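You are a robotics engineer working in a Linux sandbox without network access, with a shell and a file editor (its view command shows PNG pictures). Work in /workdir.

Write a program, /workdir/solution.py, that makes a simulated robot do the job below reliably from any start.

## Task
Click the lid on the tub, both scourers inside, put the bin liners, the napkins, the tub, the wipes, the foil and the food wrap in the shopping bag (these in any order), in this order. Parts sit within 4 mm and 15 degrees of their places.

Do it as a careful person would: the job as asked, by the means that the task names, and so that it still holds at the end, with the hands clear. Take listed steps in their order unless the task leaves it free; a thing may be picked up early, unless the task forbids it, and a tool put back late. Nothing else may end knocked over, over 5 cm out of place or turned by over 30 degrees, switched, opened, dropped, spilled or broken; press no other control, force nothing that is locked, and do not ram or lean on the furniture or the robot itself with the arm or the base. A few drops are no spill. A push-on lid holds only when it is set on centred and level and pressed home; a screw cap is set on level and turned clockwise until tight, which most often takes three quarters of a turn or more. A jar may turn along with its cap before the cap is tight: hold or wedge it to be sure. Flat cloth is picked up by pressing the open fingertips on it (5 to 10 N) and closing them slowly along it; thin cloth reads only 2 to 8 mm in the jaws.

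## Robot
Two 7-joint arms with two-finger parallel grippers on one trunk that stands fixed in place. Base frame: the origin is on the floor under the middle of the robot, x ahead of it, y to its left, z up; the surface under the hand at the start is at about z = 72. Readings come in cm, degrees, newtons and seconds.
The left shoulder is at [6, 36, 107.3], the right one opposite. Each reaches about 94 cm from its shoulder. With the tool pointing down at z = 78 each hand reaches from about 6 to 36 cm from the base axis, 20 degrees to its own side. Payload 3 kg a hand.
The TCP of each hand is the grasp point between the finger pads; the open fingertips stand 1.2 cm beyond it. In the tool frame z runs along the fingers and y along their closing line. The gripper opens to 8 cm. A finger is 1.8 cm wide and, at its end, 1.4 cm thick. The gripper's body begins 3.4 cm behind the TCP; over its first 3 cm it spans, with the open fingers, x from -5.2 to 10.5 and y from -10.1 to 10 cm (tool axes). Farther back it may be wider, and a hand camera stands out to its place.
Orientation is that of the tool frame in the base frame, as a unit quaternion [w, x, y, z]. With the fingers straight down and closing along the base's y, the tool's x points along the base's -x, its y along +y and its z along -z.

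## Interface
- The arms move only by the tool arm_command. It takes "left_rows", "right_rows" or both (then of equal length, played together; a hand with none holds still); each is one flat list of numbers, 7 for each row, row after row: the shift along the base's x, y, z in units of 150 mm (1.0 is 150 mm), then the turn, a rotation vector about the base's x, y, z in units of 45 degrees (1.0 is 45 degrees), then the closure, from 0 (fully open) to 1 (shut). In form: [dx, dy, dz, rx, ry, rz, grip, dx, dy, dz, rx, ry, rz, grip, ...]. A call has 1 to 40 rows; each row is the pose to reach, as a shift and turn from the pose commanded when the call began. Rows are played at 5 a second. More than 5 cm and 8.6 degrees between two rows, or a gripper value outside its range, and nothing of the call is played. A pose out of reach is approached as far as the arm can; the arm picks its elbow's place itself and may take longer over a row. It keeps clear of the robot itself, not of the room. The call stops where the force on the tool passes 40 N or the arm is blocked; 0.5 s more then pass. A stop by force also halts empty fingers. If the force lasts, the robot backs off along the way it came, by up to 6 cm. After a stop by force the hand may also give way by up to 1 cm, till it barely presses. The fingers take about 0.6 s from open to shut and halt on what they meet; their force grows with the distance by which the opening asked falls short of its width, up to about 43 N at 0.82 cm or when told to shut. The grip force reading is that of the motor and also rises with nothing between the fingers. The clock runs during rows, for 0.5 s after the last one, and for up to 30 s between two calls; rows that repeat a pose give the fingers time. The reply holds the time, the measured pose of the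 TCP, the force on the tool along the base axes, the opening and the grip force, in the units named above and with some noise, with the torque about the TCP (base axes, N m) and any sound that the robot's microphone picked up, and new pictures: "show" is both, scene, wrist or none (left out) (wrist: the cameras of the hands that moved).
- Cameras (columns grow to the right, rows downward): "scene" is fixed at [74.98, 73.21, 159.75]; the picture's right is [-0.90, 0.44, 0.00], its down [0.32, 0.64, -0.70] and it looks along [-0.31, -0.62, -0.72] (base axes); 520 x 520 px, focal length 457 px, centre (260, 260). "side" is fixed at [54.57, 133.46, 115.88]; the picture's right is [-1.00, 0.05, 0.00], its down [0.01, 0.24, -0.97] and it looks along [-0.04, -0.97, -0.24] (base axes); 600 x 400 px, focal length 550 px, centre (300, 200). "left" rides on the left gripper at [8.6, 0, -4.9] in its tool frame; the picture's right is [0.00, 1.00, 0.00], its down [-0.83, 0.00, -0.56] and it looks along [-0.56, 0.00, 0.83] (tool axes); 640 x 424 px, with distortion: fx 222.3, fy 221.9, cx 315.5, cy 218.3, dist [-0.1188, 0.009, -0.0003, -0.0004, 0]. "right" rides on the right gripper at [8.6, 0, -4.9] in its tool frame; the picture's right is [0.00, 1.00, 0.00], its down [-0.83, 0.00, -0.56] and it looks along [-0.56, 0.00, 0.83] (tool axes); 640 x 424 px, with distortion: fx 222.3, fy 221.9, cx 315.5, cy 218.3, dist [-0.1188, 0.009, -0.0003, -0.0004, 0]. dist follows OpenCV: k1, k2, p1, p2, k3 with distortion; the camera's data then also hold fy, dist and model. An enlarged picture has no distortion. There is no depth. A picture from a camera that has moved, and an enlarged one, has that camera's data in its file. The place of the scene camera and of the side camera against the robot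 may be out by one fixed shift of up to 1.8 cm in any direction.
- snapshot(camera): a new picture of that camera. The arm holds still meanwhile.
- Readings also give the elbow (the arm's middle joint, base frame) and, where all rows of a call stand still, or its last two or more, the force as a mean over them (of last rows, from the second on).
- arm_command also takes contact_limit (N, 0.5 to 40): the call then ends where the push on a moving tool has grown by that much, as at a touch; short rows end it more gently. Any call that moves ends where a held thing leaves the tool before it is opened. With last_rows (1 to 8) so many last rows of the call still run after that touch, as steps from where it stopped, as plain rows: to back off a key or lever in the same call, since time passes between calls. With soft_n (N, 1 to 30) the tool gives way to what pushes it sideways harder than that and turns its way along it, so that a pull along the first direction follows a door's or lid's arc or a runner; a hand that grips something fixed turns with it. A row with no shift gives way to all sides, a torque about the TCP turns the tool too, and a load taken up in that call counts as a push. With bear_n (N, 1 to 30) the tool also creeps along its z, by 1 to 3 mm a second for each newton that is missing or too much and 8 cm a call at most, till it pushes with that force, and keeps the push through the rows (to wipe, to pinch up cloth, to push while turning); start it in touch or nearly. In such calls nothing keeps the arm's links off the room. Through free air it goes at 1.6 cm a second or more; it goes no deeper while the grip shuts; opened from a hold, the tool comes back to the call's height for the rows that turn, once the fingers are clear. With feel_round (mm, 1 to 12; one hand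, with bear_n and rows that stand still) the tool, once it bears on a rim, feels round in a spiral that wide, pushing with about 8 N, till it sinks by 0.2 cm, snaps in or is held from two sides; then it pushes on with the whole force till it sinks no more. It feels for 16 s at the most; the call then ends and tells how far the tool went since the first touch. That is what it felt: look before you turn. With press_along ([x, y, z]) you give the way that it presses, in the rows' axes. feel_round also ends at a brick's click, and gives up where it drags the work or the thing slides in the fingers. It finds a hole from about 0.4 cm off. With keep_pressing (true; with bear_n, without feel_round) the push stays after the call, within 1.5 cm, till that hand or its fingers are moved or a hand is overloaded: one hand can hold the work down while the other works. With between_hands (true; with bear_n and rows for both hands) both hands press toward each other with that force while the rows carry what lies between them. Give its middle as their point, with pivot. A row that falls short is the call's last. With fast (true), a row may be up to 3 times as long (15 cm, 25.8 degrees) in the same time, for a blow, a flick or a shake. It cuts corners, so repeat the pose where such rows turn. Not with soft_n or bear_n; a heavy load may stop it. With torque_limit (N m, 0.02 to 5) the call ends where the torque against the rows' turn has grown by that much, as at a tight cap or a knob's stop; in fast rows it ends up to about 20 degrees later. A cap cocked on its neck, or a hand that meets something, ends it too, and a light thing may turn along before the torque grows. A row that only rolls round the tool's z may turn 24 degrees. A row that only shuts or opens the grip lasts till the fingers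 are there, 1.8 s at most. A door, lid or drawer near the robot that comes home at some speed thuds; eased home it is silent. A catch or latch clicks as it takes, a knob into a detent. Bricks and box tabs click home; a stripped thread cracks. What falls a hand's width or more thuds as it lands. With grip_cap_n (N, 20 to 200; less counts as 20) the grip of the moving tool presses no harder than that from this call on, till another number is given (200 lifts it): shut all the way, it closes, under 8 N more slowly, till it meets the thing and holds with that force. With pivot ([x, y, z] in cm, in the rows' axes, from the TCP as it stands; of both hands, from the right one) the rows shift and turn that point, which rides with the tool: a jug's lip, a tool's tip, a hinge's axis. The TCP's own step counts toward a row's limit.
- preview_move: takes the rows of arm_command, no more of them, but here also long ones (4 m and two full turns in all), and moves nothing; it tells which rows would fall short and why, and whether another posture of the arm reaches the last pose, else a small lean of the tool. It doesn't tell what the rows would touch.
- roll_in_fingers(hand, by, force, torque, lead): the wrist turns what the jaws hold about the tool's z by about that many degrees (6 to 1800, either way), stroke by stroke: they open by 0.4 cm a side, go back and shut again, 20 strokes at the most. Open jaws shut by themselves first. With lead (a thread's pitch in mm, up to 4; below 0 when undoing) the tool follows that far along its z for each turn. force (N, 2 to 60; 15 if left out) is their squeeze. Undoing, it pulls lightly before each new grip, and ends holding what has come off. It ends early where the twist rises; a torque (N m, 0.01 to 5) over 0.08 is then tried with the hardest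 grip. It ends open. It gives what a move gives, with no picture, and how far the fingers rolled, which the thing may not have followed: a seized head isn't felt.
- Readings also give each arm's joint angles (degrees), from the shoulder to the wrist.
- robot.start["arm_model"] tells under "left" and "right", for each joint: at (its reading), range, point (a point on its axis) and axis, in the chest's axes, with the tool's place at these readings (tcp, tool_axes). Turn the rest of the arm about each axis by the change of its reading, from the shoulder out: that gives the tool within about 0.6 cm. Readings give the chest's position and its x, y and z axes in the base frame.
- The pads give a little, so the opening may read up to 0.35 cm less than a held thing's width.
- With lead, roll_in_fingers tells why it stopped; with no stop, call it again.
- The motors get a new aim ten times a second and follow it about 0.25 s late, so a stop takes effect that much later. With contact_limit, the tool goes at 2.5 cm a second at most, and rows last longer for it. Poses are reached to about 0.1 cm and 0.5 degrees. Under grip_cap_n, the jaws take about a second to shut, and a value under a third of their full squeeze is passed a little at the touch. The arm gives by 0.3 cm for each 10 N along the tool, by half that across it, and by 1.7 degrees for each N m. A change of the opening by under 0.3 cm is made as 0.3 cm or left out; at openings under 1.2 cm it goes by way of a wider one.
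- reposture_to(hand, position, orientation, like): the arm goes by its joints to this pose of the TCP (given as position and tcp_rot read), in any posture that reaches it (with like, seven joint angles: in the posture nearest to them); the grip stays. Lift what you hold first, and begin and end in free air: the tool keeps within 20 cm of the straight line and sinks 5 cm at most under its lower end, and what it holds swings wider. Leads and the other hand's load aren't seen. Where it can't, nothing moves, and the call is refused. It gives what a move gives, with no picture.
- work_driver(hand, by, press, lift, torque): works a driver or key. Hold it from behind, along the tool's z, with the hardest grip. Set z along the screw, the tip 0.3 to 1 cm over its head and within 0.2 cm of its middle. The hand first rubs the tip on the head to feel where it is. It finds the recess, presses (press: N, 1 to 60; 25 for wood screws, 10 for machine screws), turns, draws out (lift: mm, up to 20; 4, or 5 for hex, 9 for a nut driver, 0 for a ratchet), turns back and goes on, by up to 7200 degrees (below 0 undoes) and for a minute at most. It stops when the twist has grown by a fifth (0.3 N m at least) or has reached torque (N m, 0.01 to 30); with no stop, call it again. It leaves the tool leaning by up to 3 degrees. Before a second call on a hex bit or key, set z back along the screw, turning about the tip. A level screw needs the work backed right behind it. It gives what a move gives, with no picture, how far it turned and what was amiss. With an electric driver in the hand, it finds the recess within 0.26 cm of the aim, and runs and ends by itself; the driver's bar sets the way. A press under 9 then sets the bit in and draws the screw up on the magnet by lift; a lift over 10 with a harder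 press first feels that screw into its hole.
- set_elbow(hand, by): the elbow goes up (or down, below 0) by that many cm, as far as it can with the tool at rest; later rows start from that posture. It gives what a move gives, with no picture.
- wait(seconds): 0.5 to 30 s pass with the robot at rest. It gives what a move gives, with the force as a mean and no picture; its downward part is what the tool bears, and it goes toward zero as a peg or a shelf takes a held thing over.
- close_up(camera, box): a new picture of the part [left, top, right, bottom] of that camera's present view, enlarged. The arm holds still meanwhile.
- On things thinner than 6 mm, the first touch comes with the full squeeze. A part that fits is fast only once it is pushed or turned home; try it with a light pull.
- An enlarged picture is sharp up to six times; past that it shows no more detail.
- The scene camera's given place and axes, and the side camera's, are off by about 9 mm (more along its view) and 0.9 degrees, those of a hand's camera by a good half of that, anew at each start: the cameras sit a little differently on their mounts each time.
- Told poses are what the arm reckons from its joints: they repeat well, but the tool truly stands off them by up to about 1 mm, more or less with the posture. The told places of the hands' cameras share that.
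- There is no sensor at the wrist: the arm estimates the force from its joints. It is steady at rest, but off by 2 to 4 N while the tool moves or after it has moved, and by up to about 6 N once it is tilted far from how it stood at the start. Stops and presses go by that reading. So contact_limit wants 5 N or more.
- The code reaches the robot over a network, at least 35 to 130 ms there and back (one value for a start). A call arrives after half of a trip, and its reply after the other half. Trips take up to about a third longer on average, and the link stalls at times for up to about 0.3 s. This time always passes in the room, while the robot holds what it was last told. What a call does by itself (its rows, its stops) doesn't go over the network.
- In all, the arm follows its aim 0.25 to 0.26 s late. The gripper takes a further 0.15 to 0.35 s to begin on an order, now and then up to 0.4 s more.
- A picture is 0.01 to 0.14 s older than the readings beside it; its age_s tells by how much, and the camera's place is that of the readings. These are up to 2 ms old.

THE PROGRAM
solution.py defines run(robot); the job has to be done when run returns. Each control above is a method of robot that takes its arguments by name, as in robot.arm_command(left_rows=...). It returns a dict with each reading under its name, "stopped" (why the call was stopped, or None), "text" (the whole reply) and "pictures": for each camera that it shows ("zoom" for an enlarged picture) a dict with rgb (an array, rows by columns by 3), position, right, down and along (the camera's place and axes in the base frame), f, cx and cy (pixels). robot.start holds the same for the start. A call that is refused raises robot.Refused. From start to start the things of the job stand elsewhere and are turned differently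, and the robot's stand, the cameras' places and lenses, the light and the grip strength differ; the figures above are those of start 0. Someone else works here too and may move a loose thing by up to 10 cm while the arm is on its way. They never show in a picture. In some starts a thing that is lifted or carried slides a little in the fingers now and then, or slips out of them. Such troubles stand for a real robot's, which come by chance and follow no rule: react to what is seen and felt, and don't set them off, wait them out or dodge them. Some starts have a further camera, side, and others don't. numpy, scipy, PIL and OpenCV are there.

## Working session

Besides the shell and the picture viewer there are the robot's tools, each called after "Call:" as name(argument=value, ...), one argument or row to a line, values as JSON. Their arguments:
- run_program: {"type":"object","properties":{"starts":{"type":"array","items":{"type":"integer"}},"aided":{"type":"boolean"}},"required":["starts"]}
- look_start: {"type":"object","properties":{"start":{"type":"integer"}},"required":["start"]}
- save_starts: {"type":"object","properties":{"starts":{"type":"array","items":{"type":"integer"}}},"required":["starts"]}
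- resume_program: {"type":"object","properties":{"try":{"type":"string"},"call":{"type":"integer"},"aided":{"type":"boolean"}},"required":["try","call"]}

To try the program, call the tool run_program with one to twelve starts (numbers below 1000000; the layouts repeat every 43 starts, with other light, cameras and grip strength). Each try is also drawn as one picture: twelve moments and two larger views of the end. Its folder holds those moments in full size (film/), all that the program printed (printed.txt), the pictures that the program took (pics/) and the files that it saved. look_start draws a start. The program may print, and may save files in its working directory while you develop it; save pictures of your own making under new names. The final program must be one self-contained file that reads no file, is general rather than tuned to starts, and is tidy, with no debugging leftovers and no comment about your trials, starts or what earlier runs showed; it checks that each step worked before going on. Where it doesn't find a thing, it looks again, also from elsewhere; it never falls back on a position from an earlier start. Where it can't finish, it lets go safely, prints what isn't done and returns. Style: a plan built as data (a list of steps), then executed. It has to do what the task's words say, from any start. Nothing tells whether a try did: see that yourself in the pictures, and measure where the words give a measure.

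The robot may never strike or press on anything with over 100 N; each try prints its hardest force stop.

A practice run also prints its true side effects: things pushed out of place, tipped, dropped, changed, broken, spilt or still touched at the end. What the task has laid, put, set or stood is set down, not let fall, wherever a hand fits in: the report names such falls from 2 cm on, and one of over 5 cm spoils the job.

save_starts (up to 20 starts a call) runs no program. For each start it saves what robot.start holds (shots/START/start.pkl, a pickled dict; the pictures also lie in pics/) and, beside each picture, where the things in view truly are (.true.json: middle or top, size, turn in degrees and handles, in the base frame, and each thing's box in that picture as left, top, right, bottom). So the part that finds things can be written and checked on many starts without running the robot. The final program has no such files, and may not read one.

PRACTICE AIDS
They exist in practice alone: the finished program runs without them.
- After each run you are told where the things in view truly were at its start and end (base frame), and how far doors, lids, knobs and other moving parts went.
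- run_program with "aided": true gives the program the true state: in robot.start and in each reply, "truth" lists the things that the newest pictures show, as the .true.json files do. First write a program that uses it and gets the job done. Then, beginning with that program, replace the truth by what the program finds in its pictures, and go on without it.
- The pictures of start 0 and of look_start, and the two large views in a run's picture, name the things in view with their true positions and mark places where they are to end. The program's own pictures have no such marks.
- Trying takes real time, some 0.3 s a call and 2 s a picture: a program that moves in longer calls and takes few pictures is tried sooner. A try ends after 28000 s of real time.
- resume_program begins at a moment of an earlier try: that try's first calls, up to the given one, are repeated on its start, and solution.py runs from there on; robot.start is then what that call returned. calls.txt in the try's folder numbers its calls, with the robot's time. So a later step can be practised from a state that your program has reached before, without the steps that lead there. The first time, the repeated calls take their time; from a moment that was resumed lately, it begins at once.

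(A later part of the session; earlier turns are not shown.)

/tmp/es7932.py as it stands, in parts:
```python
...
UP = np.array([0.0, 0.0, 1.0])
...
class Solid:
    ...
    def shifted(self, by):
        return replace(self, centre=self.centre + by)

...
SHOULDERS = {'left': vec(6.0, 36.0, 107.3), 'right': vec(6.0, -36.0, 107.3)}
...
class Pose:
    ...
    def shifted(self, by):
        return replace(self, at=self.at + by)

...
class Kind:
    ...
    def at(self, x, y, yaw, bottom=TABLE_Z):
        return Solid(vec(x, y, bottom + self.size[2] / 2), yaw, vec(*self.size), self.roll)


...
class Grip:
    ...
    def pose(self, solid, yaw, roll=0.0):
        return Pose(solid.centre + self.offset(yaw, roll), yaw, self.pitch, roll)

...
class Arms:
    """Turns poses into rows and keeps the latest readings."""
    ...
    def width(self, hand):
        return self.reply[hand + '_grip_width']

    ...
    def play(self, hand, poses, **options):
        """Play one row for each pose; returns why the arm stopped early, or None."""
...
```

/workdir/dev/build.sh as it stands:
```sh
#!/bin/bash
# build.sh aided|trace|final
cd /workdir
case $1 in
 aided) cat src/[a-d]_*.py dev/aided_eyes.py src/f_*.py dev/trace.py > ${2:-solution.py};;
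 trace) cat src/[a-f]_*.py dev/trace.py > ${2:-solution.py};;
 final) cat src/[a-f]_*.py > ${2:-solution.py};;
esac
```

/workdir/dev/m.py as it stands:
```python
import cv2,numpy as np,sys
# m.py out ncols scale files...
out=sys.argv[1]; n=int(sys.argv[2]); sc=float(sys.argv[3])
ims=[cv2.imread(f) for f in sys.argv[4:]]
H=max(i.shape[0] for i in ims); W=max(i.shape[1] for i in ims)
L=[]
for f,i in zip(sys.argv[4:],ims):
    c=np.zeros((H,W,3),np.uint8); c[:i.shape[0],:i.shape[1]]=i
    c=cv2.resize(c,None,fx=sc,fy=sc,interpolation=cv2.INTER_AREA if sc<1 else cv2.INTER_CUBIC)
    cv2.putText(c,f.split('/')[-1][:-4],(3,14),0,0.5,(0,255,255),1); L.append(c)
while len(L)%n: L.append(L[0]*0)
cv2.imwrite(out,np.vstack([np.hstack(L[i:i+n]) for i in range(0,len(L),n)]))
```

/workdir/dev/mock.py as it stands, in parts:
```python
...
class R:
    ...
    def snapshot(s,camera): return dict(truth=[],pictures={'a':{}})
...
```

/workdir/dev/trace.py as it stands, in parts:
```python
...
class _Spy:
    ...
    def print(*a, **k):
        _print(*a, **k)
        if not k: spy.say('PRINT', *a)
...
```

```bash
cd /workdir; for s in 10 15 16; do echo "=== $s"; n=$(grep -n "pop" runs/042_start$s/log.txt | head -1 | cut -d: -f1); sed -n "$((n-20)),$((n+6))p" runs/042_start$s/log.txt | cut -c1-200; done; grep -n "heard" runs/042_start*/log.txt | sed 's/stopped.*//' | cut -c1-170
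```

```text
=== 10
#314 t=394.8 seen 0.0s   
#316 t=394.8 transfer 0.0s wipes left c0.3 [53.4  6.9 74. ] y-99 p0 r0 o8.0 0.0 step[0. 0.]
#317 t=396.8 l 6 [53.36, 6.82, 81.27] F [0.6, -0.7, -0.2] w 7.99 ff 0.0 
#318 t=396.8 seen 0.0s wipes (53.5,6.9,81) d0.16 e0.02  
#320 t=396.8 transfer 0.0s wipes left c0.2 [53.5  6.9 74. ] y-99 p0 r0 o8.0 0.0 step[0. 0.]
#321 t=397.8 l 1 [53.46, 6.91, 81.17] F [0.5, -0.1, -1.0] w 7.99 ff 0.0 
#322 t=398.9 l 3 [53.44, 6.85, 77.63] F [0.9, -0.7, 0.3] w 7.99 ff 0.1 
#323 t=401.9 l 12 [53.62, 6.91, 74.02] F [0.1, -1.4, 1.1] w 7.99 ff 0.1 {'contact_limit': 8}
#324 t=403.2 l 2 [53.62, 6.91, 73.95] F [0.0, -1.0, 0.8] w 6.4 ff 0.1 
#325 t=404.6 l 2 [53.61, 6.92, 73.96] F [-0.3, -0.3, 0.2] w 4.06 ff 6.4  stopped in row 2 (left hand): the held thing left the tool; the commanded pose is now the measured one
#326 t=406.0 l 2 [53.61, 6.9, 73.98] F [-0.3, -0.2, 0.2] w 4.56 ff 2.3 
#327 t=407.2 l 3 [53.46, 6.92, 77.51] F [0.3, -0.3, -2.7] w 4.56 ff 2.1 
#328 t=408.3 l 3 [53.5, 6.79, 81.25] F [-1.3, -0.7, -3.7] w 4.56 ff 2.0 
#329 t=408.3 placement 0.0s wipes left c0.2 [41.9 35.7 82.9] y-133 p0 r0 o6.6 0.0 step[-0.1  0.1]
#330 t=410.1 l 6 [53.53, 6.95, 97.98] F [0.4, 0.2, -2.5] w 4.56 ff 2.1 
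#331 t=412.4 l 8 [41.75, 35.74, 98.02] F [1.6, 0.2, -2.7] w 4.56 ff 2.1 
#332 t=412.4 seen 0.1s @napkins (45.7,38.3,-2) d0.22 e0.09  
#333 t=412.4 placement 0.0s wipes left c0.1 [41.9 35.7 82.9] y-133 p0 r0 o6.6 0.0 step[-0.1  0.1]
#334 t=413.3 l 1 [41.92, 35.81, 97.96] F [0.7, -1.1, -1.9] w 4.56 ff 2.3 
#335 t=415.5 l 8 [41.92, 35.69, 84.46] F [-0.1, -0.5, -0.9] w 4.56 ff 1.8 
#336 t=418.4 l 12 [41.94, 35.69, 82.08] F [-0.4, -0.8, 5.4] w 4.58 ff 2.8 {'contact_limit': 8} heard: pop
#337 t=420.7 l 2 [41.94, 35.61, 82.21] F [-0.1, -0.1, -0.2] w 6.58 ff 0.0 
#338 t=421.8 l 3 [41.89, 35.9, 84.57] F [-0.4, 0.9, -2.3] w 6.58 ff 0.1 
#339 t=422.8 l 2 [41.86, 35.72, 85.88] F [1.1, -0.1, -2.7] w 6.58 ff 0.0 
#340 t=424.3 l 5 [41.82, 35.83, 98.0] F [0.6, -0.7, -1.7] w 6.58 ff 0.0 
#341 t=424.3 seen 0.1s @napkins (45.7,38.4,-3) d0.22 e0.24; @wipes (41.8,35.4,48) d0.20 e0.12  
#341 t=424.3 ===== click_lid []
=== 15
#323 t=422.6 r 3 [88.85, -42.76, 97.98] F [2.2, -2.1, 1.2] w 7.99 ff 0.1 
#324 t=422.6 seen 0.0s wipes (88.9,-42.7,166) d0.24 e0.24  
#326 t=422.6 transfer 0.1s wipes right c3.5 [ 88.9 -42.7  74. ] y-14 p-15 r0 o8.0 0.0 step[0. 0.]
#327 t=424.7 r 6 [88.91, -42.67, 81.21] F [0.3, -1.5, 2.2] w 7.99 ff 0.0 
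#328 t=424.7 seen 0.4s wipes (88.9,-42.7,166) d0.17 e0.18  
#330 t=424.7 transfer 0.1s wipes right c3.5 [ 88.9 -42.7  74. ] y-14 p-15 r0 o8.0 0.0 step[0. 0.]
#331 t=426.2 r 1 [88.9, -42.68, 81.19] F [0.3, -1.9, 1.4] w 7.99 ff 0.1 
#332 t=427.4 r 3 [88.91, -42.7, 77.65] F [0.9, -0.7, 1.9] w 7.99 ff 0.0 
#333 t=430.3 r 12 [88.93, -42.65, 73.96] F [1.8, -1.9, 1.9] w 7.99 ff 0.1 {'contact_limit': 8}
#334 t=432.5 r 2 [88.92, -42.66, 73.96] F [1.8, -1.7, 2.0] w 6.29 ff 0.1 
#335 t=434.1 r 2 [88.92, -42.67, 73.96] F [1.4, -1.9, 2.0] w 4.75 ff 3.0 
#336 t=435.3 r 3 [88.88, -42.75, 77.59] F [1.6, -0.2, -0.1] w 4.75 ff 2.8 
#337 t=436.4 r 3 [89.01, -42.68, 81.17] F [1.6, -0.8, -0.3] w 4.72 ff 3.2 
#338 t=436.4 placement 0.0s wipes right c1.3 [62.  -4.3 82.9] y41 p-15 r0 o6.6 0.0 step[0. 0.]
#339 t=438.3 r 6 [88.88, -42.74, 98.1] F [1.7, -1.0, -0.7] w 4.72 ff 2.4 
#340 t=441.4 r 12 [61.98, -4.25, 97.91] F [1.0, -2.4, 0.1] w 4.72 ff 2.7 
#341 t=441.4 seen 0.1s @closed  (58.5,-7.2,156) d0.19 e0.22  
#342 t=441.4 placement 0.0s wipes right c1.0 [62.  -4.3 82.9] y41 p-15 r0 o6.6 0.0 step[0. 0.]
#343 t=442.4 r 1 [62.04, -4.28, 98.01] F [0.6, -2.3, 0.9] w 4.72 ff 2.7 
#344 t=444.6 r 8 [62.03, -4.26, 84.45] F [1.9, -0.9, 2.2] w 4.72 ff 2.6 
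#345 t=447.8 r 12 [61.99, -4.25, 82.2] F [0.9, -0.3, 6.7] w 4.72 ff 2.5 {'contact_limit': 8} heard: pop
#346 t=450.2 r 2 [61.96, -4.26, 82.2] F [1.5, -1.0, 3.2] w 6.62 ff 0.1 
#347 t=451.4 r 3 [62.06, -4.33, 84.63] F [0.6, -1.9, 0.8] w 6.62 ff 0.0 
#348 t=452.4 r 2 [62.0, -4.29, 85.86] F [0.4, -2.3, 0.4] w 6.62 ff 0.1 
#349 t=453.9 r 5 [62.03, -4.19, 98.01] F [1.3, -1.0, 0.8] w 6.62 ff 0.1 
#350 t=453.9 seen 0.1s @wipes (60.8,-4.6,45) d0.19 e0.12  
#350 t=453.9 ===== click_lid []
=== 16
#296 t=424.0 r 3 [50.36, -58.29, 82.01] F [0.4, -1.7, 1.5] w 8.01 ff 0.0 
#297 t=424.0 seen 1.0s napkins (51.6,-56.0,61) d0.21 e0.40  
#299 t=424.0 transfer 0.1s napkins right c0.5 [ 51.6 -56.   74.8] y61 p0 r0 o8.0 0.0 step[0. 0.]
#300 t=426.8 r 5 [51.68, -56.11, 82.03] F [-0.2, -3.4, 0.8] w 8.01 ff 0.2 
#301 t=426.8 seen 1.0s wipes (57.5,-66.7,22) d0.18 e0.12; napkins (51.7,-55.9,61) d0.16 e0.24  
#303 t=426.8 transfer 0.0s napkins right c0.4 [ 51.7 -55.9  74.8] y61 p0 r0 o8.0 0.0 step[0. 0.]
#304 t=428.8 r 1 [51.57, -55.89, 81.9] F [1.8, -3.8, 0.6] w 8.01 ff 0.1 
#305 t=429.9 r 3 [51.7, -55.88, 78.47] F [1.3, -2.4, 2.4] w 8.01 ff 0.1 
#306 t=432.9 r 12 [51.69, -55.82, 74.8] F [-0.7, -2.7, 1.8] w 8.01 ff 0.1 {'contact_limit': 8}
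#307 t=434.7 r 2 [51.7, -55.82, 74.81] F [-0.6, -2.7, 1.7] w 6.15 ff 0.1 
#308 t=436.5 r 2 [51.7, -55.81, 74.8] F [-0.8, -2.7, 1.6] w 4.35 ff 3.0 
#309 t=437.6 r 3 [51.61, -55.97, 78.33] F [3.1, -1.7, -0.2] w 4.32 ff 3.3 
#310 t=438.8 r 3 [51.73, -55.86, 82.04] F [1.7, -1.5, 0.1] w 4.32 ff 2.9 
#311 t=438.8 placement 0.0s napkins right c0.4 [ 51.  -26.6  79.3] y-1 p0 r0 o6.3 0.0 step[-1.2 -0.7]
#312 t=440.6 r 6 [51.66, -55.92, 97.97] F [-0.6, 0.5, -1.0] w 4.32 ff 2.3 
#313 t=443.2 r 10 [49.73, -27.35, 98.05] F [0.2, -2.3, 1.1] w 4.32 ff 2.7 
#314 t=443.2 seen 0.2s @bin lin (44.3,-21.1,43) d0.23 e0.34; @closed  (43.3,-32.3,157) d0.20 e0.17  
#315 t=443.2 placement 0.0s napkins right c0.3 [ 51.  -26.6  79.3] y-1 p0 r0 o6.3 0.0 step[-1.2 -0.7]
#316 t=444.3 r 1 [49.73, -27.35, 98.02] F [-0.2, -2.5, 0.6] w 4.32 ff 2.7 
#317 t=447.5 r 12 [50.96, -26.52, 80.75] F [0.0, -1.3, 0.3] w 4.32 ff 2.7 
#318 t=450.2 r 11 [51.07, -26.65, 78.5] F [1.6, -0.3, 4.9] w 4.32 ff 2.5 {'contact_limit': 8} heard: pop
#319 t=451.4 r 2 [50.99, -26.6, 78.3] F [1.4, -0.2, 1.0] w 6.33 ff 0.1 
#320 t=453.2 r 6 [50.98, -26.63, 84.58] F [0.6, -1.0, 0.0] w 6.33 ff 0.0 
#321 t=454.2 r 2 [49.77, -27.36, 85.48] F [1.6, -1.0, 0.6] w 6.33 ff 0.0 
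#322 t=455.7 r 5 [49.74, -27.28, 98.03] F [-0.1, -0.9, -2.7] w 6.33 ff 0.1 
#323 t=455.7 seen 0.2s @bin lin (44.3,-21.0,43) d0.23 e0.31; @closed  (43.4,-32.3,157) d0.20 e0.27; @napkins (51.0,-26.8,-1) d0.22 e0.14  
#323 t=455.7 ===== click_lid []
runs/042_start10/log.txt:130:#134 t=166.8 l 19 [34.43, 65.36, 77.57] F [0.5, -0.7, 0.5] w 3.0 ff 0.1 {'contact_limit': 24} heard: snap 
runs/042_start10/log.txt:321:#336 t=418.4 l 12 [41.94, 35.69, 82.08] F [-0.4, -0.8, 5.4] w 4.58 ff 2.8 {'contact_limit': 8} heard: pop
runs/042_start11/log.txt:119:#122 t=161.3 l 19 [34.87, 16.19, 77.54] F [-0.6, -0.6, 0.2] w 2.99 ff 0.0 {'contact_limit': 24} heard: snap 
runs/042_start12/log.txt:126:#129 t=167.1 l 19 [63.07, 22.3, 77.54] F [-0.3, 1.1, 0.3] w 3.01 ff 0.5 {'contact_limit': 24} heard: snap 
runs/042_start13/log.txt:144:#147 t=196.9 l 19 [56.82, 21.22, 77.54] F [0.0, 0.3, 3.9] w 2.99 ff 0.0 {'contact_limit': 24} heard: snap 
runs/042_start14/log.txt:187:#195 t=258.9 l 19 [76.88, 13.3, 77.5] F [-5.7, 0.7, 21.3] w 3.03 ff 0.7 {'contact_limit': 24} heard: snap
runs/042_start15/log.txt:105:#106 t=131.6 l 19 [68.72, 35.08, 77.47] F [-0.7, -0.6, 2.5] w 3.13 ff 0.0 {'contact_limit': 24} heard: snap 
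runs/042_start15/log.txt:331:#345 t=447.8 r 12 [61.99, -4.25, 82.2] F [0.9, -0.3, 6.7] w 4.72 ff 2.5 {'contact_limit': 8} heard: pop
runs/042_start16/log.txt:111:#113 t=151.2 l 19 [53.93, 8.59, 77.55] F [-1.3, 0.3, 0.4] w 3.09 ff 0.0 {'contact_limit': 24} heard: snap 
runs/042_start16/log.txt:310:#318 t=450.2 r 11 [51.07, -26.65, 78.5] F [1.6, -0.3, 4.9] w 4.32 ff 2.5 {'contact_limit': 8} heard: pop
runs/042_start17/log.txt:142:#143 t=213.4 l 19 [46.82, -9.94, 77.52] F [0.5, 0.9, 2.4] w 3.01 ff 0.7 {'contact_limit': 24} heard: snap 
runs/042_start7/log.txt:106:#109 t=135.0 l 19 [40.32, 15.95, 77.55] F [-1.0, 0.7, 4.5] w 3.0 ff 0.4 {'contact_limit': 24} heard: snap 
runs/042_start9/log.txt:371:#390 t=551.0 l 21 [59.22, 31.61, 77.51] F [-5.8, 0.6, 33.2] w 3.0 ff 0.1 {'contact_limit': 36} heard: snap
```

```bash
cd /workdir; ls dev; grep -l "pop" runs/*/log.txt runs/*/printed.txt 2>/dev/null | tr '\n' ' '; echo; grep -h "heard: pop\|heard.*pop" runs/0[0-3]*/log.txt runs/0[0-3]*/printed.txt 2>/dev/null | cut -c1-200 | head -50
```

```text
aided_eyes.py
base0.py
build.sh
cam.py
cases.py
dbg.py
ds.py
e1.py
e2.py
e3.py
e4.py
e5.py
e6.py
e7.py
ed.py
eye.py
feas.py
lg.sh
m.py
mock.py
mocksum.sh
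mont.py
pack.py
pack2.py
trace.py
truths.py
vis.py
x1.py
x2.py
x3.py
x4.py
x5.py
x6.py
xa.sh
xv.sh
runs/010_start14/log.txt runs/010_start17/log.txt runs/010_start27/log.txt runs/010_start3/log.txt runs/012_start6/log.txt runs/012_start8/log.txt runs/014_start1/log.txt runs/014_start8/log.txt runs/029_start1/log.txt runs/029_start11/log.txt runs/029_start2/log.txt runs/029_start8/log.txt runs/033_start1/log.txt runs/033_start2/log.txt runs/038_start1/log.txt runs/038_start3/log.txt runs/038_start8/log.txt runs/042_start10/log.txt runs/042_start15/log.txt runs/042_start16/log.txt runs/012_start8/printed.txt runs/013_start6/printed.txt runs/017_start8/printed.txt runs/018_start8/printed.txt runs/033_start1/printed.txt runs/033_start2/printed.txt runs/038_start1/printed.txt runs/038_start3/printed.txt runs/038_start8/printed.txt 
#430 t=462.7 l 6 [77.93, 14.52, 81.54] F [-0.6, -1.4, -0.9] w 5.8  left joints allow a turn about the tool's z of: [270.0, -60.0] heard: pop
#238 t=360.4 r 6 [46.88, -14.45, 81.45] F [0.9, 0.6, 0.4] w 5.81  right joints allow a turn about the tool's z of: [160.0, -250.0] heard: pop
#220 t=310.1 r 6 [52.85, -1.9, 81.49] F [-1.5, 1.4, -1.2] w 5.79  right joints allow a turn about the tool's z of: [180.0, -220.0] heard: pop
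#295 t=365.5 r 6 [53.5, 21.71, 81.47] F [-1.3, 0.0, 0.2] w 5.79  right joints allow a turn about the tool's z of: [220.0, -140.0] heard: pop
#124 t=211.8 l 5 [59.62, 36.96, 75.16] F [0.1, 0.1, 1.7] w 5.81  heard: pop
#117 t=215.5 l 4 [41.85, 27.07, 73.43] F [-0.7, 0.0, 1.5] w 5.93  heard: pop
#223 t=305.1 r 12 [39.64, -17.12, 97.99] F [-0.7, 0.9, 0.1] w 5.8 ff 17.1  heard: pop, thud, thud
#212 t=296.3 r 8 [44.66, -2.02, 97.94] F [2.5, 0.3, 0.7] w 5.8 ff 19.6  heard: pop, thud, thud
#245 t=304.6 r 8 [35.83, 13.97, 82.72] F [-0.9, 0.0, -1.2] w 5.82 ff 17.1  heard: pop
#226 t=284.8 r 8 [36.23, 16.55, 82.67] F [0.7, -0.3, 0.0] w 5.8 ff 19.1  heard: pop
#274 t=358.4 l 8 [70.04, 35.96, 82.67] F [-1.3, 1.3, -1.9] w 5.81 ff 19.5  heard: pop
#226 t=289.5 r 8 [44.52, 28.66, 82.71] F [0.7, 2.4, 0.8] w 5.8 ff 19.7  heard: pop
```

```bash
cd /workdir; for d in 012_start8 013_start6 017_start8 018_start8 033_start1 033_start2 038_start1 038_start3 038_start8; do echo "== $d"; grep -v "^$" runs/$d/printed.txt | cut -c1-170 | head -24; done; for f in dev/x5.py dev/x6.py; do echo "## $f"; cat $f | cut -c1-220; done
```

```text
== 012_start8
grip Grip(along=0, rise=np.float64(0.75), pitch=-15)
(0.25, 0) 0 z0.55 17s d[-0.01 -0.2   2.5 ] y0 t1 tub moved [-0.4 -0.6] ['the left tool went since the first touch: [-0.27, -0.47, -0.05]']
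(0, 0.25) 0 z0.54 17s d[-0.11  0.4   2.5 ] y0 t1 tub moved [-0.2 -0.4] ['the left tool went since the first touch: [-0.17, -0.54, -0.05]']
(-0.15, -0.15) 1.5 z0.57 17s d[-0.59 -0.22  2.5 ] y4 t0 tub moved [-0.4 -0.6] ['the left tool went since the first touch: [-0.11, -0.53, -0.01]']
(0, 0) -3 z0.58 17s d[-0.56  0.54  2.5 ] y1 t0 tub moved [-0.4  0. ] ['the left tool went since the first touch: [-0.04, -0.57, 0.0]']
(-0.3, 0.2) 1 z0.56 18s d[-0.55  0.34  2.5 ] y2 t0 tub moved [-0.6  0.5] ['the left tool went since the first touch: [-0.46, 0.32, 0.0]']
final {'snap'} d[0.  0.  1.8] y1 t0 [0.1, -1.7, 2.2]
after d[0.  0.  1.9] y1 t0
73.4 0.5 3 {'pop'} 76.0 d[0.  0.  2.1] y0 t1
end 221.6
== 013_start6
75.6 2 8 0 5.81 set() set() set() tubz 81.1 d[0.  0.  1.8] y0 t0
75.6 4.5 12 1.2 5.81 set() set() set() tubz 84.9 d[0.  0.  1.8] y0 t0
75.1 4.5 12 0 5.81 set() set() set() tubz 85.1 d[0.  0.  1.8] y0 t0
75.1 4.5 12 1.2 5.81 set() set() set() tubz 84.9 d[0.  0.  1.8] y0 t0
74.3 2 8 0 5.81 set() {'pop'} {'pop'} tubz 73.0 d[-0.16 -0.47  9.9 ] y2 t0
== 017_start8
POP 0 True ['pop'] 296.3 [('tub', [44.4, 20.4, 73.0], 0), ('steel s', [46.8, 20.6, 74.5], 138), ('steel s', [41.8, 20.3, 74.5], 44), ('tub lid', [44.6, -2.2, 97.3], 1)]
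== 018_start8
half [] [62.7, 1.1, -21.4, 131.8, 0.6, 47.1, -115.8]
 back [] [66.9, 43.0, -11.5, 68.9, 8.8, 68.7, -125.0]
turn [] [70.5, 43.8, -16.9, 68.3, 12.0, 69.5, -103.2]
 back [] [67.1, 43.0, -11.9, 68.7, 9.1, 69.0, -125.1]
3 ['pop'] [62.5, 1.2, -21.3, 131.6, 0.7, 47.4, -116.3]
== 033_start1
latched -1 36 True
no pop
end 190.2
== 033_start2
latched -1 36 True
no pop
end 194.5
== 038_start1
latched -1 36 True
no pop
end 310.8
== 038_start3
latched -1 36 True
no pop
end 292.0
== 038_start8
latched -1 36 True
no pop
end 307.1
## dev/x5.py

def run(rb):
    A=Arms(rb); h=min(SHOULDERS,key=lambda h:A.pose[h].at[2]); A.working=h; A.closure[h]=0.
    T={t['name']:t for t in rb.snapshot(camera=h)['truth']}; c=T['tub']['centre']; yaw=nearest_turn(T['tub']['yaw'],A.pose[h].yaw,180)
    def glide(r,n):
        s=A.pose[h]; t=(np.arange(n)+1)/n
        A.play(h,[s.towards(r,u) for u in t*t*(3-2*t)])
    def grip(z,cap=20,pitch=0):
        e=Pose(vec(c[0],c[1],z),yaw,pitch); A.go(h,e.shifted(4*UP),e,step=1.5); A.closure[h]=1.; A.play(h,[e]*4,grip_cap_n=cap); return e
    def lifts(e,n,up=8):
        for i in range(n):
            for k,r in enumerate((e.shifted(up*UP),e.shifted(.1*UP))):
                A.go(h,r,step=2)
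                if A.sounds: print('POP lift',i,k,A.reply['time']); return True
        print('ok lifts')
    def glides(e,n):
        p=e.level_with(98); A.go(h,p); q=Pose(vec(44.6,-2.1,98),yaw-23,e.pitch)
        for i in range(n):
            for k,r in enumerate((q,p)):
                glide(r,14)
                if A.sounds: print('POP glide',i,k,A.reply['time']); return True
        print('ok glides'); A.go(h,e.shifted(2*UP),e.shifted(.1*UP),step=2)
    VAR
## dev/x6.py

def x_cycles(self,n=10):
    A=self.arms; rb=A.robot; h=A.working
    for i in range(n):
        T={t['name']:t for t in rb.snapshot(camera=h)['truth']}; c=T['tub']['centre']
        e=Pose(vec(c[0],c[1],75.5),nearest_turn(T['tub']['yaw'],A.pose[h].yaw,180))
        A.go(h,e.shifted(3*UP),e,step=1.5); A.shut(h)
        for k,r in enumerate((e.shifted(3.6*UP),e.shifted(7.2*UP),e.shifted(vec(-4,3,9)),e.shifted(3*UP),e.shifted(.15*UP))):
            st=A.move(h,r,step=2)
            if 'pop' in A.sounds or st: print('POP',i,k,st and st[:60]); return
        A.open(h,8); A.go(h,e.shifted(4*UP))
    print('no pop')
def x_tilts(self,n=12,tilt=16):
    A=self.arms; rb=A.robot; h=A.working; e0=None
    for i in range(n):
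        T={t['name']:t for t in rb.snapshot(camera=h)['truth']}; c=T['tub']['centre']
        if c[2]>73.3: print('STUCK',i); return
        e=Pose(vec(c[0],c[1],75.6),nearest_turn(T['tub']['yaw'],A.pose[h].yaw,180)); e0=e0 or e
        A.go(h,e.shifted(3*UP),e,step=1.5); A.shut(h); s=tilt*(-1)**i; t=replace(e,pitch=s); t0=replace(e0,pitch=s)
        dip=5.4*np.sin(np.radians(tilt))+.1
        st=A.play(h,[e.shifted(.7*UP),e.towards(t,.5).shifted(2*UP),t.shifted(3.5*UP),t.shifted(5*UP)])
        if 'pop' in A.sounds or st: print('POP liftoff',i,st and st[:60]); return
        for k,r in enumerate((t.shifted(7.2*UP),t.shifted(vec(-4,3,9)),t0.shifted(3*UP),t0.shifted(dip*UP))):
            st=A.move(h,r,step=2)
            if 'pop' in A.sounds or st: print('POP',i,k,st and st[:60]); return
        A.open(h,7); A.go(h,e0.shifted(5*UP)); A.open(h,8)
        if 'pop' in A.sounds: print('POP release',i); return
    print('no pop')
def x_gentle(self):
    A=self.arms; rb=A.robot
    def seat():
        tub=self.find('tub'); return [Goal(KINDS['lid'].at(*tub.centre[:2],tub.yaw,TABLE_Z+LID_SEAT),beside=('tub',))]
    self.make_room_for_tub(); self.fetch('lid',seat); way=self.bring(seat); h=way.hand
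    A.go(h,way.end.shifted(.8*UP),step=.5); A.closure[h]=1.; A.play(h,[A.pose[h]]*3,grip_cap_n=45)
    for i in range(22):
        A.read(rb.arm_command(**{h+'_rows':[0,0,-.1/15,0,0,0,1.]*2}))
        if A.sounds or A.reply[h+'_contact_force'][2]>36 or A.reply['stopped']: break
    print('gentle',A.sounds,A.reply[h+'_contact_force']); A.open(h,8); A.go(h,way.hover); self.load=None
PLAN[0]=('s',lambda s:s.eyes.first_look())
TRIES=1
VAR
```

```bash
cd /workdir; cat dev/xv.sh dev/xa.sh; sed -n '312,322p' runs/042_start16/calls.txt | cut -c1-150; echo; sed -n '332,338p' runs/042_start10/calls.txt | cut -c1-150; ls runs/042_start16/pics | tail -12; python3 dev/m.py /tmp/a.png 2 1.2 runs/042_start16/pics/$(ls runs/042_start16/pics | grep png | tail -2 | head -1) runs/042_start16/pics/$(ls runs/042_start16/pics | grep png | tail -1)
```

```text
#!/bin/bash
cd /workdir; cat src/[a-d]_*.py > solution.py; python3 - "$1" "$2" <<'P' >> solution.py
import sys; print(open(sys.argv[1]).read().replace('VAR',sys.argv[2]))
P
#!/bin/bash
cd /workdir; dev/build.sh aided; python3 - "$1" "$2" <<'P' >> solution.py
import sys; print(open(sys.argv[1]).read().replace('VAR',sys.argv[2]))
P
312 440.6 s arm_command
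313 443.2 s arm_command
314 443.3 s snapshot
315 443.5 s preview_move
316 444.3 s arm_command
317 447.5 s arm_command
318 450.2 s arm_command
319 451.4 s arm_command
320 453.2 s arm_command
321 454.2 s arm_command
322 455.7 s arm_command

332 412.4 s snapshot
333 412.6 s preview_move
334 413.3 s arm_command
335 415.5 s arm_command
336 418.4 s arm_command
337 420.7 s arm_command
338 421.8 s arm_command
357_right.json
357_right.png
366_right.json
366_right.png
368_right.json
368_right.png
369_right.json
369_right.png
370_right.json
370_right.png
371_right.json
371_right.png
```

```bash
cd /workdir; cat > dev/x7.py <<'EOF'

def run(rb):
    A=Arms(rb); h=min(SHOULDERS,key=lambda h:A.pose[h].at[2]); A.working=h
    w=A.width(h); A.closure[h]=1-(4.4 if w<4.45 else 4.7)/8
    def show():
        T={t['name']:t for t in rb.snapshot(camera='scene')['truth']}
        print(A.pose[h].at[2],A.reply[h+'_contact_force'],A.sounds,*[f"{n[:5]} {np.round(T[n]['centre'],2)}" for n in ('tub','tub lid','foil','food wrap','napkins','wipes') if n in T])
    p=A.pose[h]; show()
    for dz in (1.0,1.3,1.6,1.8,2.0,2.2,2.4,2.6):
        A.play(h,[p.shifted(-dz*UP)]*2); show()
        if A.sounds: break
EOF
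dev/xv.sh dev/x7.py ""
```

```text
(no output)
```

Call:
resume_program(
  try="042_start16",
  call=317,
  aided=true,
)

```text
start 16: the program ran to its end; ended at 456 s after 17 calls; force stops 0; side effects: shop napkins is still touched; picture: runs/043_start16/film.png
truly, at the start (base frame, cm): tub middle [53.8, 9.1, 73.0], turned -77.0 degrees; steel scourer middle [72.7, -3.3, 73.7], turned 98.0 degrees; steel scourer middle [55.5, -5.7, 73.7], turned -105.0 degrees; tub lid middle [41.1, 11.7, 73.4], turned -25.0 degrees; bin liners middle [46.5, -8.1, 74.6], turned -85.0 degrees; shopping bag middle [47.5, -29.0, 79.2]; napkins middle [59.1, -52.3, 74.1], turned 38.0 degrees; wipes middle [57.6, -66.7, 73.6], turned -67.0 degrees; foil middle [36.6, -70.0, 74.1], turned -77.0 degrees; food wrap middle [46.5, -60.3, 74.1], turned 178.0 degrees
truly, at the end (base frame, cm): tub middle [43.1, -32.4, 77.3], turned -22.0 degrees; steel scourer middle [40.9, -31.4, 78.3], turned 169.0 degrees; steel scourer middle [45.4, -33.3, 78.3], turned -12.0 degrees; tub lid middle [43.1, -32.4, 79.1], turned -22.0 degrees; bin liners middle [44.1, -20.8, 74.6], turned -47.0 degrees; shopping bag middle [46.6, -28.7, 79.3]; napkins middle [50.9, -26.6, 78.1]; wipes middle [57.6, -66.7, 73.6], turned -67.0 degrees; foil middle [47.0, -28.2, 74.1], turned -140.0 degrees; food wrap middle [47.5, -36.2, 74.1], turned 127.0 degrees
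80.77 [0.0, -1.3, 0.3] [] tub [ 43.2 -32.2  77.3] tub l [ 43.2 -32.2  79.1] foil [ 46.9 -28.2  74.1] food  [ 47.4 -36.2  74.1] napki [ 50.9 -26.5  80.1] wipes [ 57.6 -66.7  73.6]
79.81 [-0.4, -1.5, 1.0] [] tub [ 43.2 -32.2  77.3] tub l [ 43.2 -32.2  79.1] foil [ 46.9 -28.2  74.1] food  [ 47.4 -36.2  74.1] napki [ 50.9 -26.5  79.1] wipes [ 57.6 -66.7  73.6]
79.45 [0.1, -0.8, 1.0] [] tub [ 43.2 -32.2  77.3] tub l [ 43.2 -32.2  79.1] foil [ 46.9 -28.2  74.1] food  [ 47.4 -36.2  74.1] napki [ 50.9 -26.5  78.7] wipes [ 57.6 -66.7  73.6]
79.17 [0.0, -1.5, 1.8] [] tub [ 43.2 -32.2  77.3] tub l [ 43.2 -32.2  79.1] foil [ 46.9 -28.2  74.1] food  [ 47.4 -36.2  74.1] napki [ 50.9 -26.5  78.5] wipes [ 57.6 -66.7  73.6]
78.97 [-1.3, -1.4, 3.2] [] tub [ 43.2 -32.2  77.3] tub l [ 43.2 -32.2  79.1] foil [ 46.9 -28.2  74.1] food  [ 47.4 -36.2  74.1] napki [ 51.  -26.5  78.3] wipes [ 57.6 -66.7  73.6]
78.8 [-0.9, 0.1, 3.4] [] tub [ 43.2 -32.2  77.3] tub l [ 43.2 -32.3  79.1] foil [ 46.9 -28.2  74.1] food  [ 47.4 -36.2  74.1] napki [ 50.9 -26.5  78.2] wipes [ 57.6 -66.7  73.6]
78.58 [-2.5, -0.7, 5.5] [] tub [ 43.2 -32.3  77.3] tub l [ 43.2 -32.3  79.1] foil [ 46.9 -28.2  74.1] food  [ 47.4 -36.2  74.1] napki [ 50.9 -26.5  78.1] wipes [ 57.6 -66.7  73.6]
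78.46 [-1.6, -1.3, 6.2] [] tub [ 43.1 -32.3  77.3] tub l [ 43.1 -32.3  79.1] foil [ 46.9 -28.2  74.1] food  [ 47.5 -36.3  74.1] napki [ 50.9 -26.5  78.1] wipes [ 57.6 -66.7  73.6]
78.28 [-1.0, -0.5, 7.1] [] tub [ 43.1 -32.4  77.3] tub l [ 43.1 -32.4  79.1] foil [ 47.  -28.2  74.1] food  [ 47.5 -36.2  74.1] napki [ 50.9 -26.6  78.1] wipes [ 57.6 -66.7  73.6]
```

Call:
resume_program(
  try="042_start10",
  call=335,
  aided=true,
)

```text
start 10: the program ran to its end; ended at 424 s after 17 calls; force stops 0; side effects: wool lid is still touched; shop wipes is still touched; picture: runs/044_start10/film.png
truly, at the start (base frame, cm): tub middle [38.7, 65.8, 73.0], turned -15.0 degrees; steel scourer middle [50.7, 72.9, 73.7], turned 163.0 degrees; steel scourer middle [41.0, 56.9, 73.7], turned 24.0 degrees; tub lid middle [63.4, 48.4, 73.4], turned 69.0 degrees; bin liners middle [61.8, 77.6, 74.6], turned 129.0 degrees; shopping bag middle [42.4, 36.0, 79.2]; napkins middle [65.8, 6.8, 74.1], turned 78.0 degrees; wipes middle [53.5, 6.9, 73.6], turned 171.0 degrees; foil middle [31.5, 3.5, 74.1], turned -91.0 degrees; food wrap middle [43.9, 1.0, 74.1], turned -1.0 degrees
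truly, at the end (base frame, cm): tub middle [38.6, 31.9, 77.7], turned 168.0 degrees; steel scourer middle [36.2, 32.5, 78.7], turned -28.0 degrees; steel scourer middle [41.0, 31.6, 78.7], turned -92.0 degrees; tub lid middle [38.6, 32.1, 79.4], turned -12.0 degrees; bin liners middle [38.9, 44.0, 74.6], turned -47.0 degrees; shopping bag middle [41.7, 36.2, 79.3]; napkins middle [45.9, 38.5, 78.2]; wipes middle [41.9, 35.7, 81.9]; foil middle [41.8, 37.0, 74.1], turned -138.0 degrees; food wrap middle [42.4, 28.5, 74.2], turned 128.0 degrees
84.46 [-0.1, -0.5, -0.9] [] tub [38.6 32.  77.3] tub l [38.6 32.  79.1] foil [41.8 36.9 74.2] food  [42.4 28.6 74.2] napki [45.8 38.4 78.3] wipes [41.8 35.7 84.1]
83.41 [-0.7, -0.9, -0.8] [] tub [38.6 32.  77.3] tub l [38.6 32.  79.1] foil [41.8 36.9 74.2] food  [42.4 28.6 74.2] napki [45.8 38.4 78.3] wipes [41.8 35.7 83. ]
83.16 [0.8, 0.7, -0.9] [] tub [38.6 32.  77.3] tub l [38.6 32.  79.1] foil [41.8 36.9 74.2] food  [42.4 28.6 74.2] napki [45.8 38.4 78.3] wipes [41.8 35.7 82.8]
82.87 [-0.4, -0.3, -0.3] [] tub [38.6 32.  77.3] tub l [38.6 32.  79.1] foil [41.8 36.9 74.2] food  [42.4 28.6 74.2] napki [45.8 38.4 78.3] wipes [41.8 35.6 82.5]
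82.67 [-0.2, 0.0, 0.4] [] tub [38.6 32.  77.3] tub l [38.6 32.  79.1] foil [41.8 36.9 74.2] food  [42.4 28.6 74.2] napki [45.8 38.4 78.3] wipes [41.8 35.7 82.3]
82.48 [-0.1, -0.3, -0.8] [] tub [38.6 31.9 77.3] tub l [38.6 31.9 79.1] foil [41.8 36.9 74.1] food  [42.4 28.6 74.1] napki [45.8 38.5 78.3] wipes [41.8 35.7 82.1]
82.3 [-1.0, -0.2, 1.4] [] tub [38.5 31.8 77.4] tub l [38.6 31.9 79.3] foil [41.8 37.  74.1] food  [42.4 28.5 74.2] napki [45.9 38.5 78.3] wipes [41.8 35.7 82. ]
82.14 [0.0, -1.3, 3.3] [] tub [38.5 31.8 77.5] tub l [38.6 31.9 79.3] foil [41.8 37.  74.1] food  [42.4 28.5 74.2] napki [45.9 38.5 78.2] wipes [41.8 35.7 81.9]
81.98 [0.5, -0.1, 6.6] [] tub [38.6 31.9 77.6] tub l [38.6 32.1 79.4] foil [41.8 37.  74.1] food  [42.4 28.5 74.2] napki [45.9 38.5 78.2] wipes [41.9 35.7 81.9]
```

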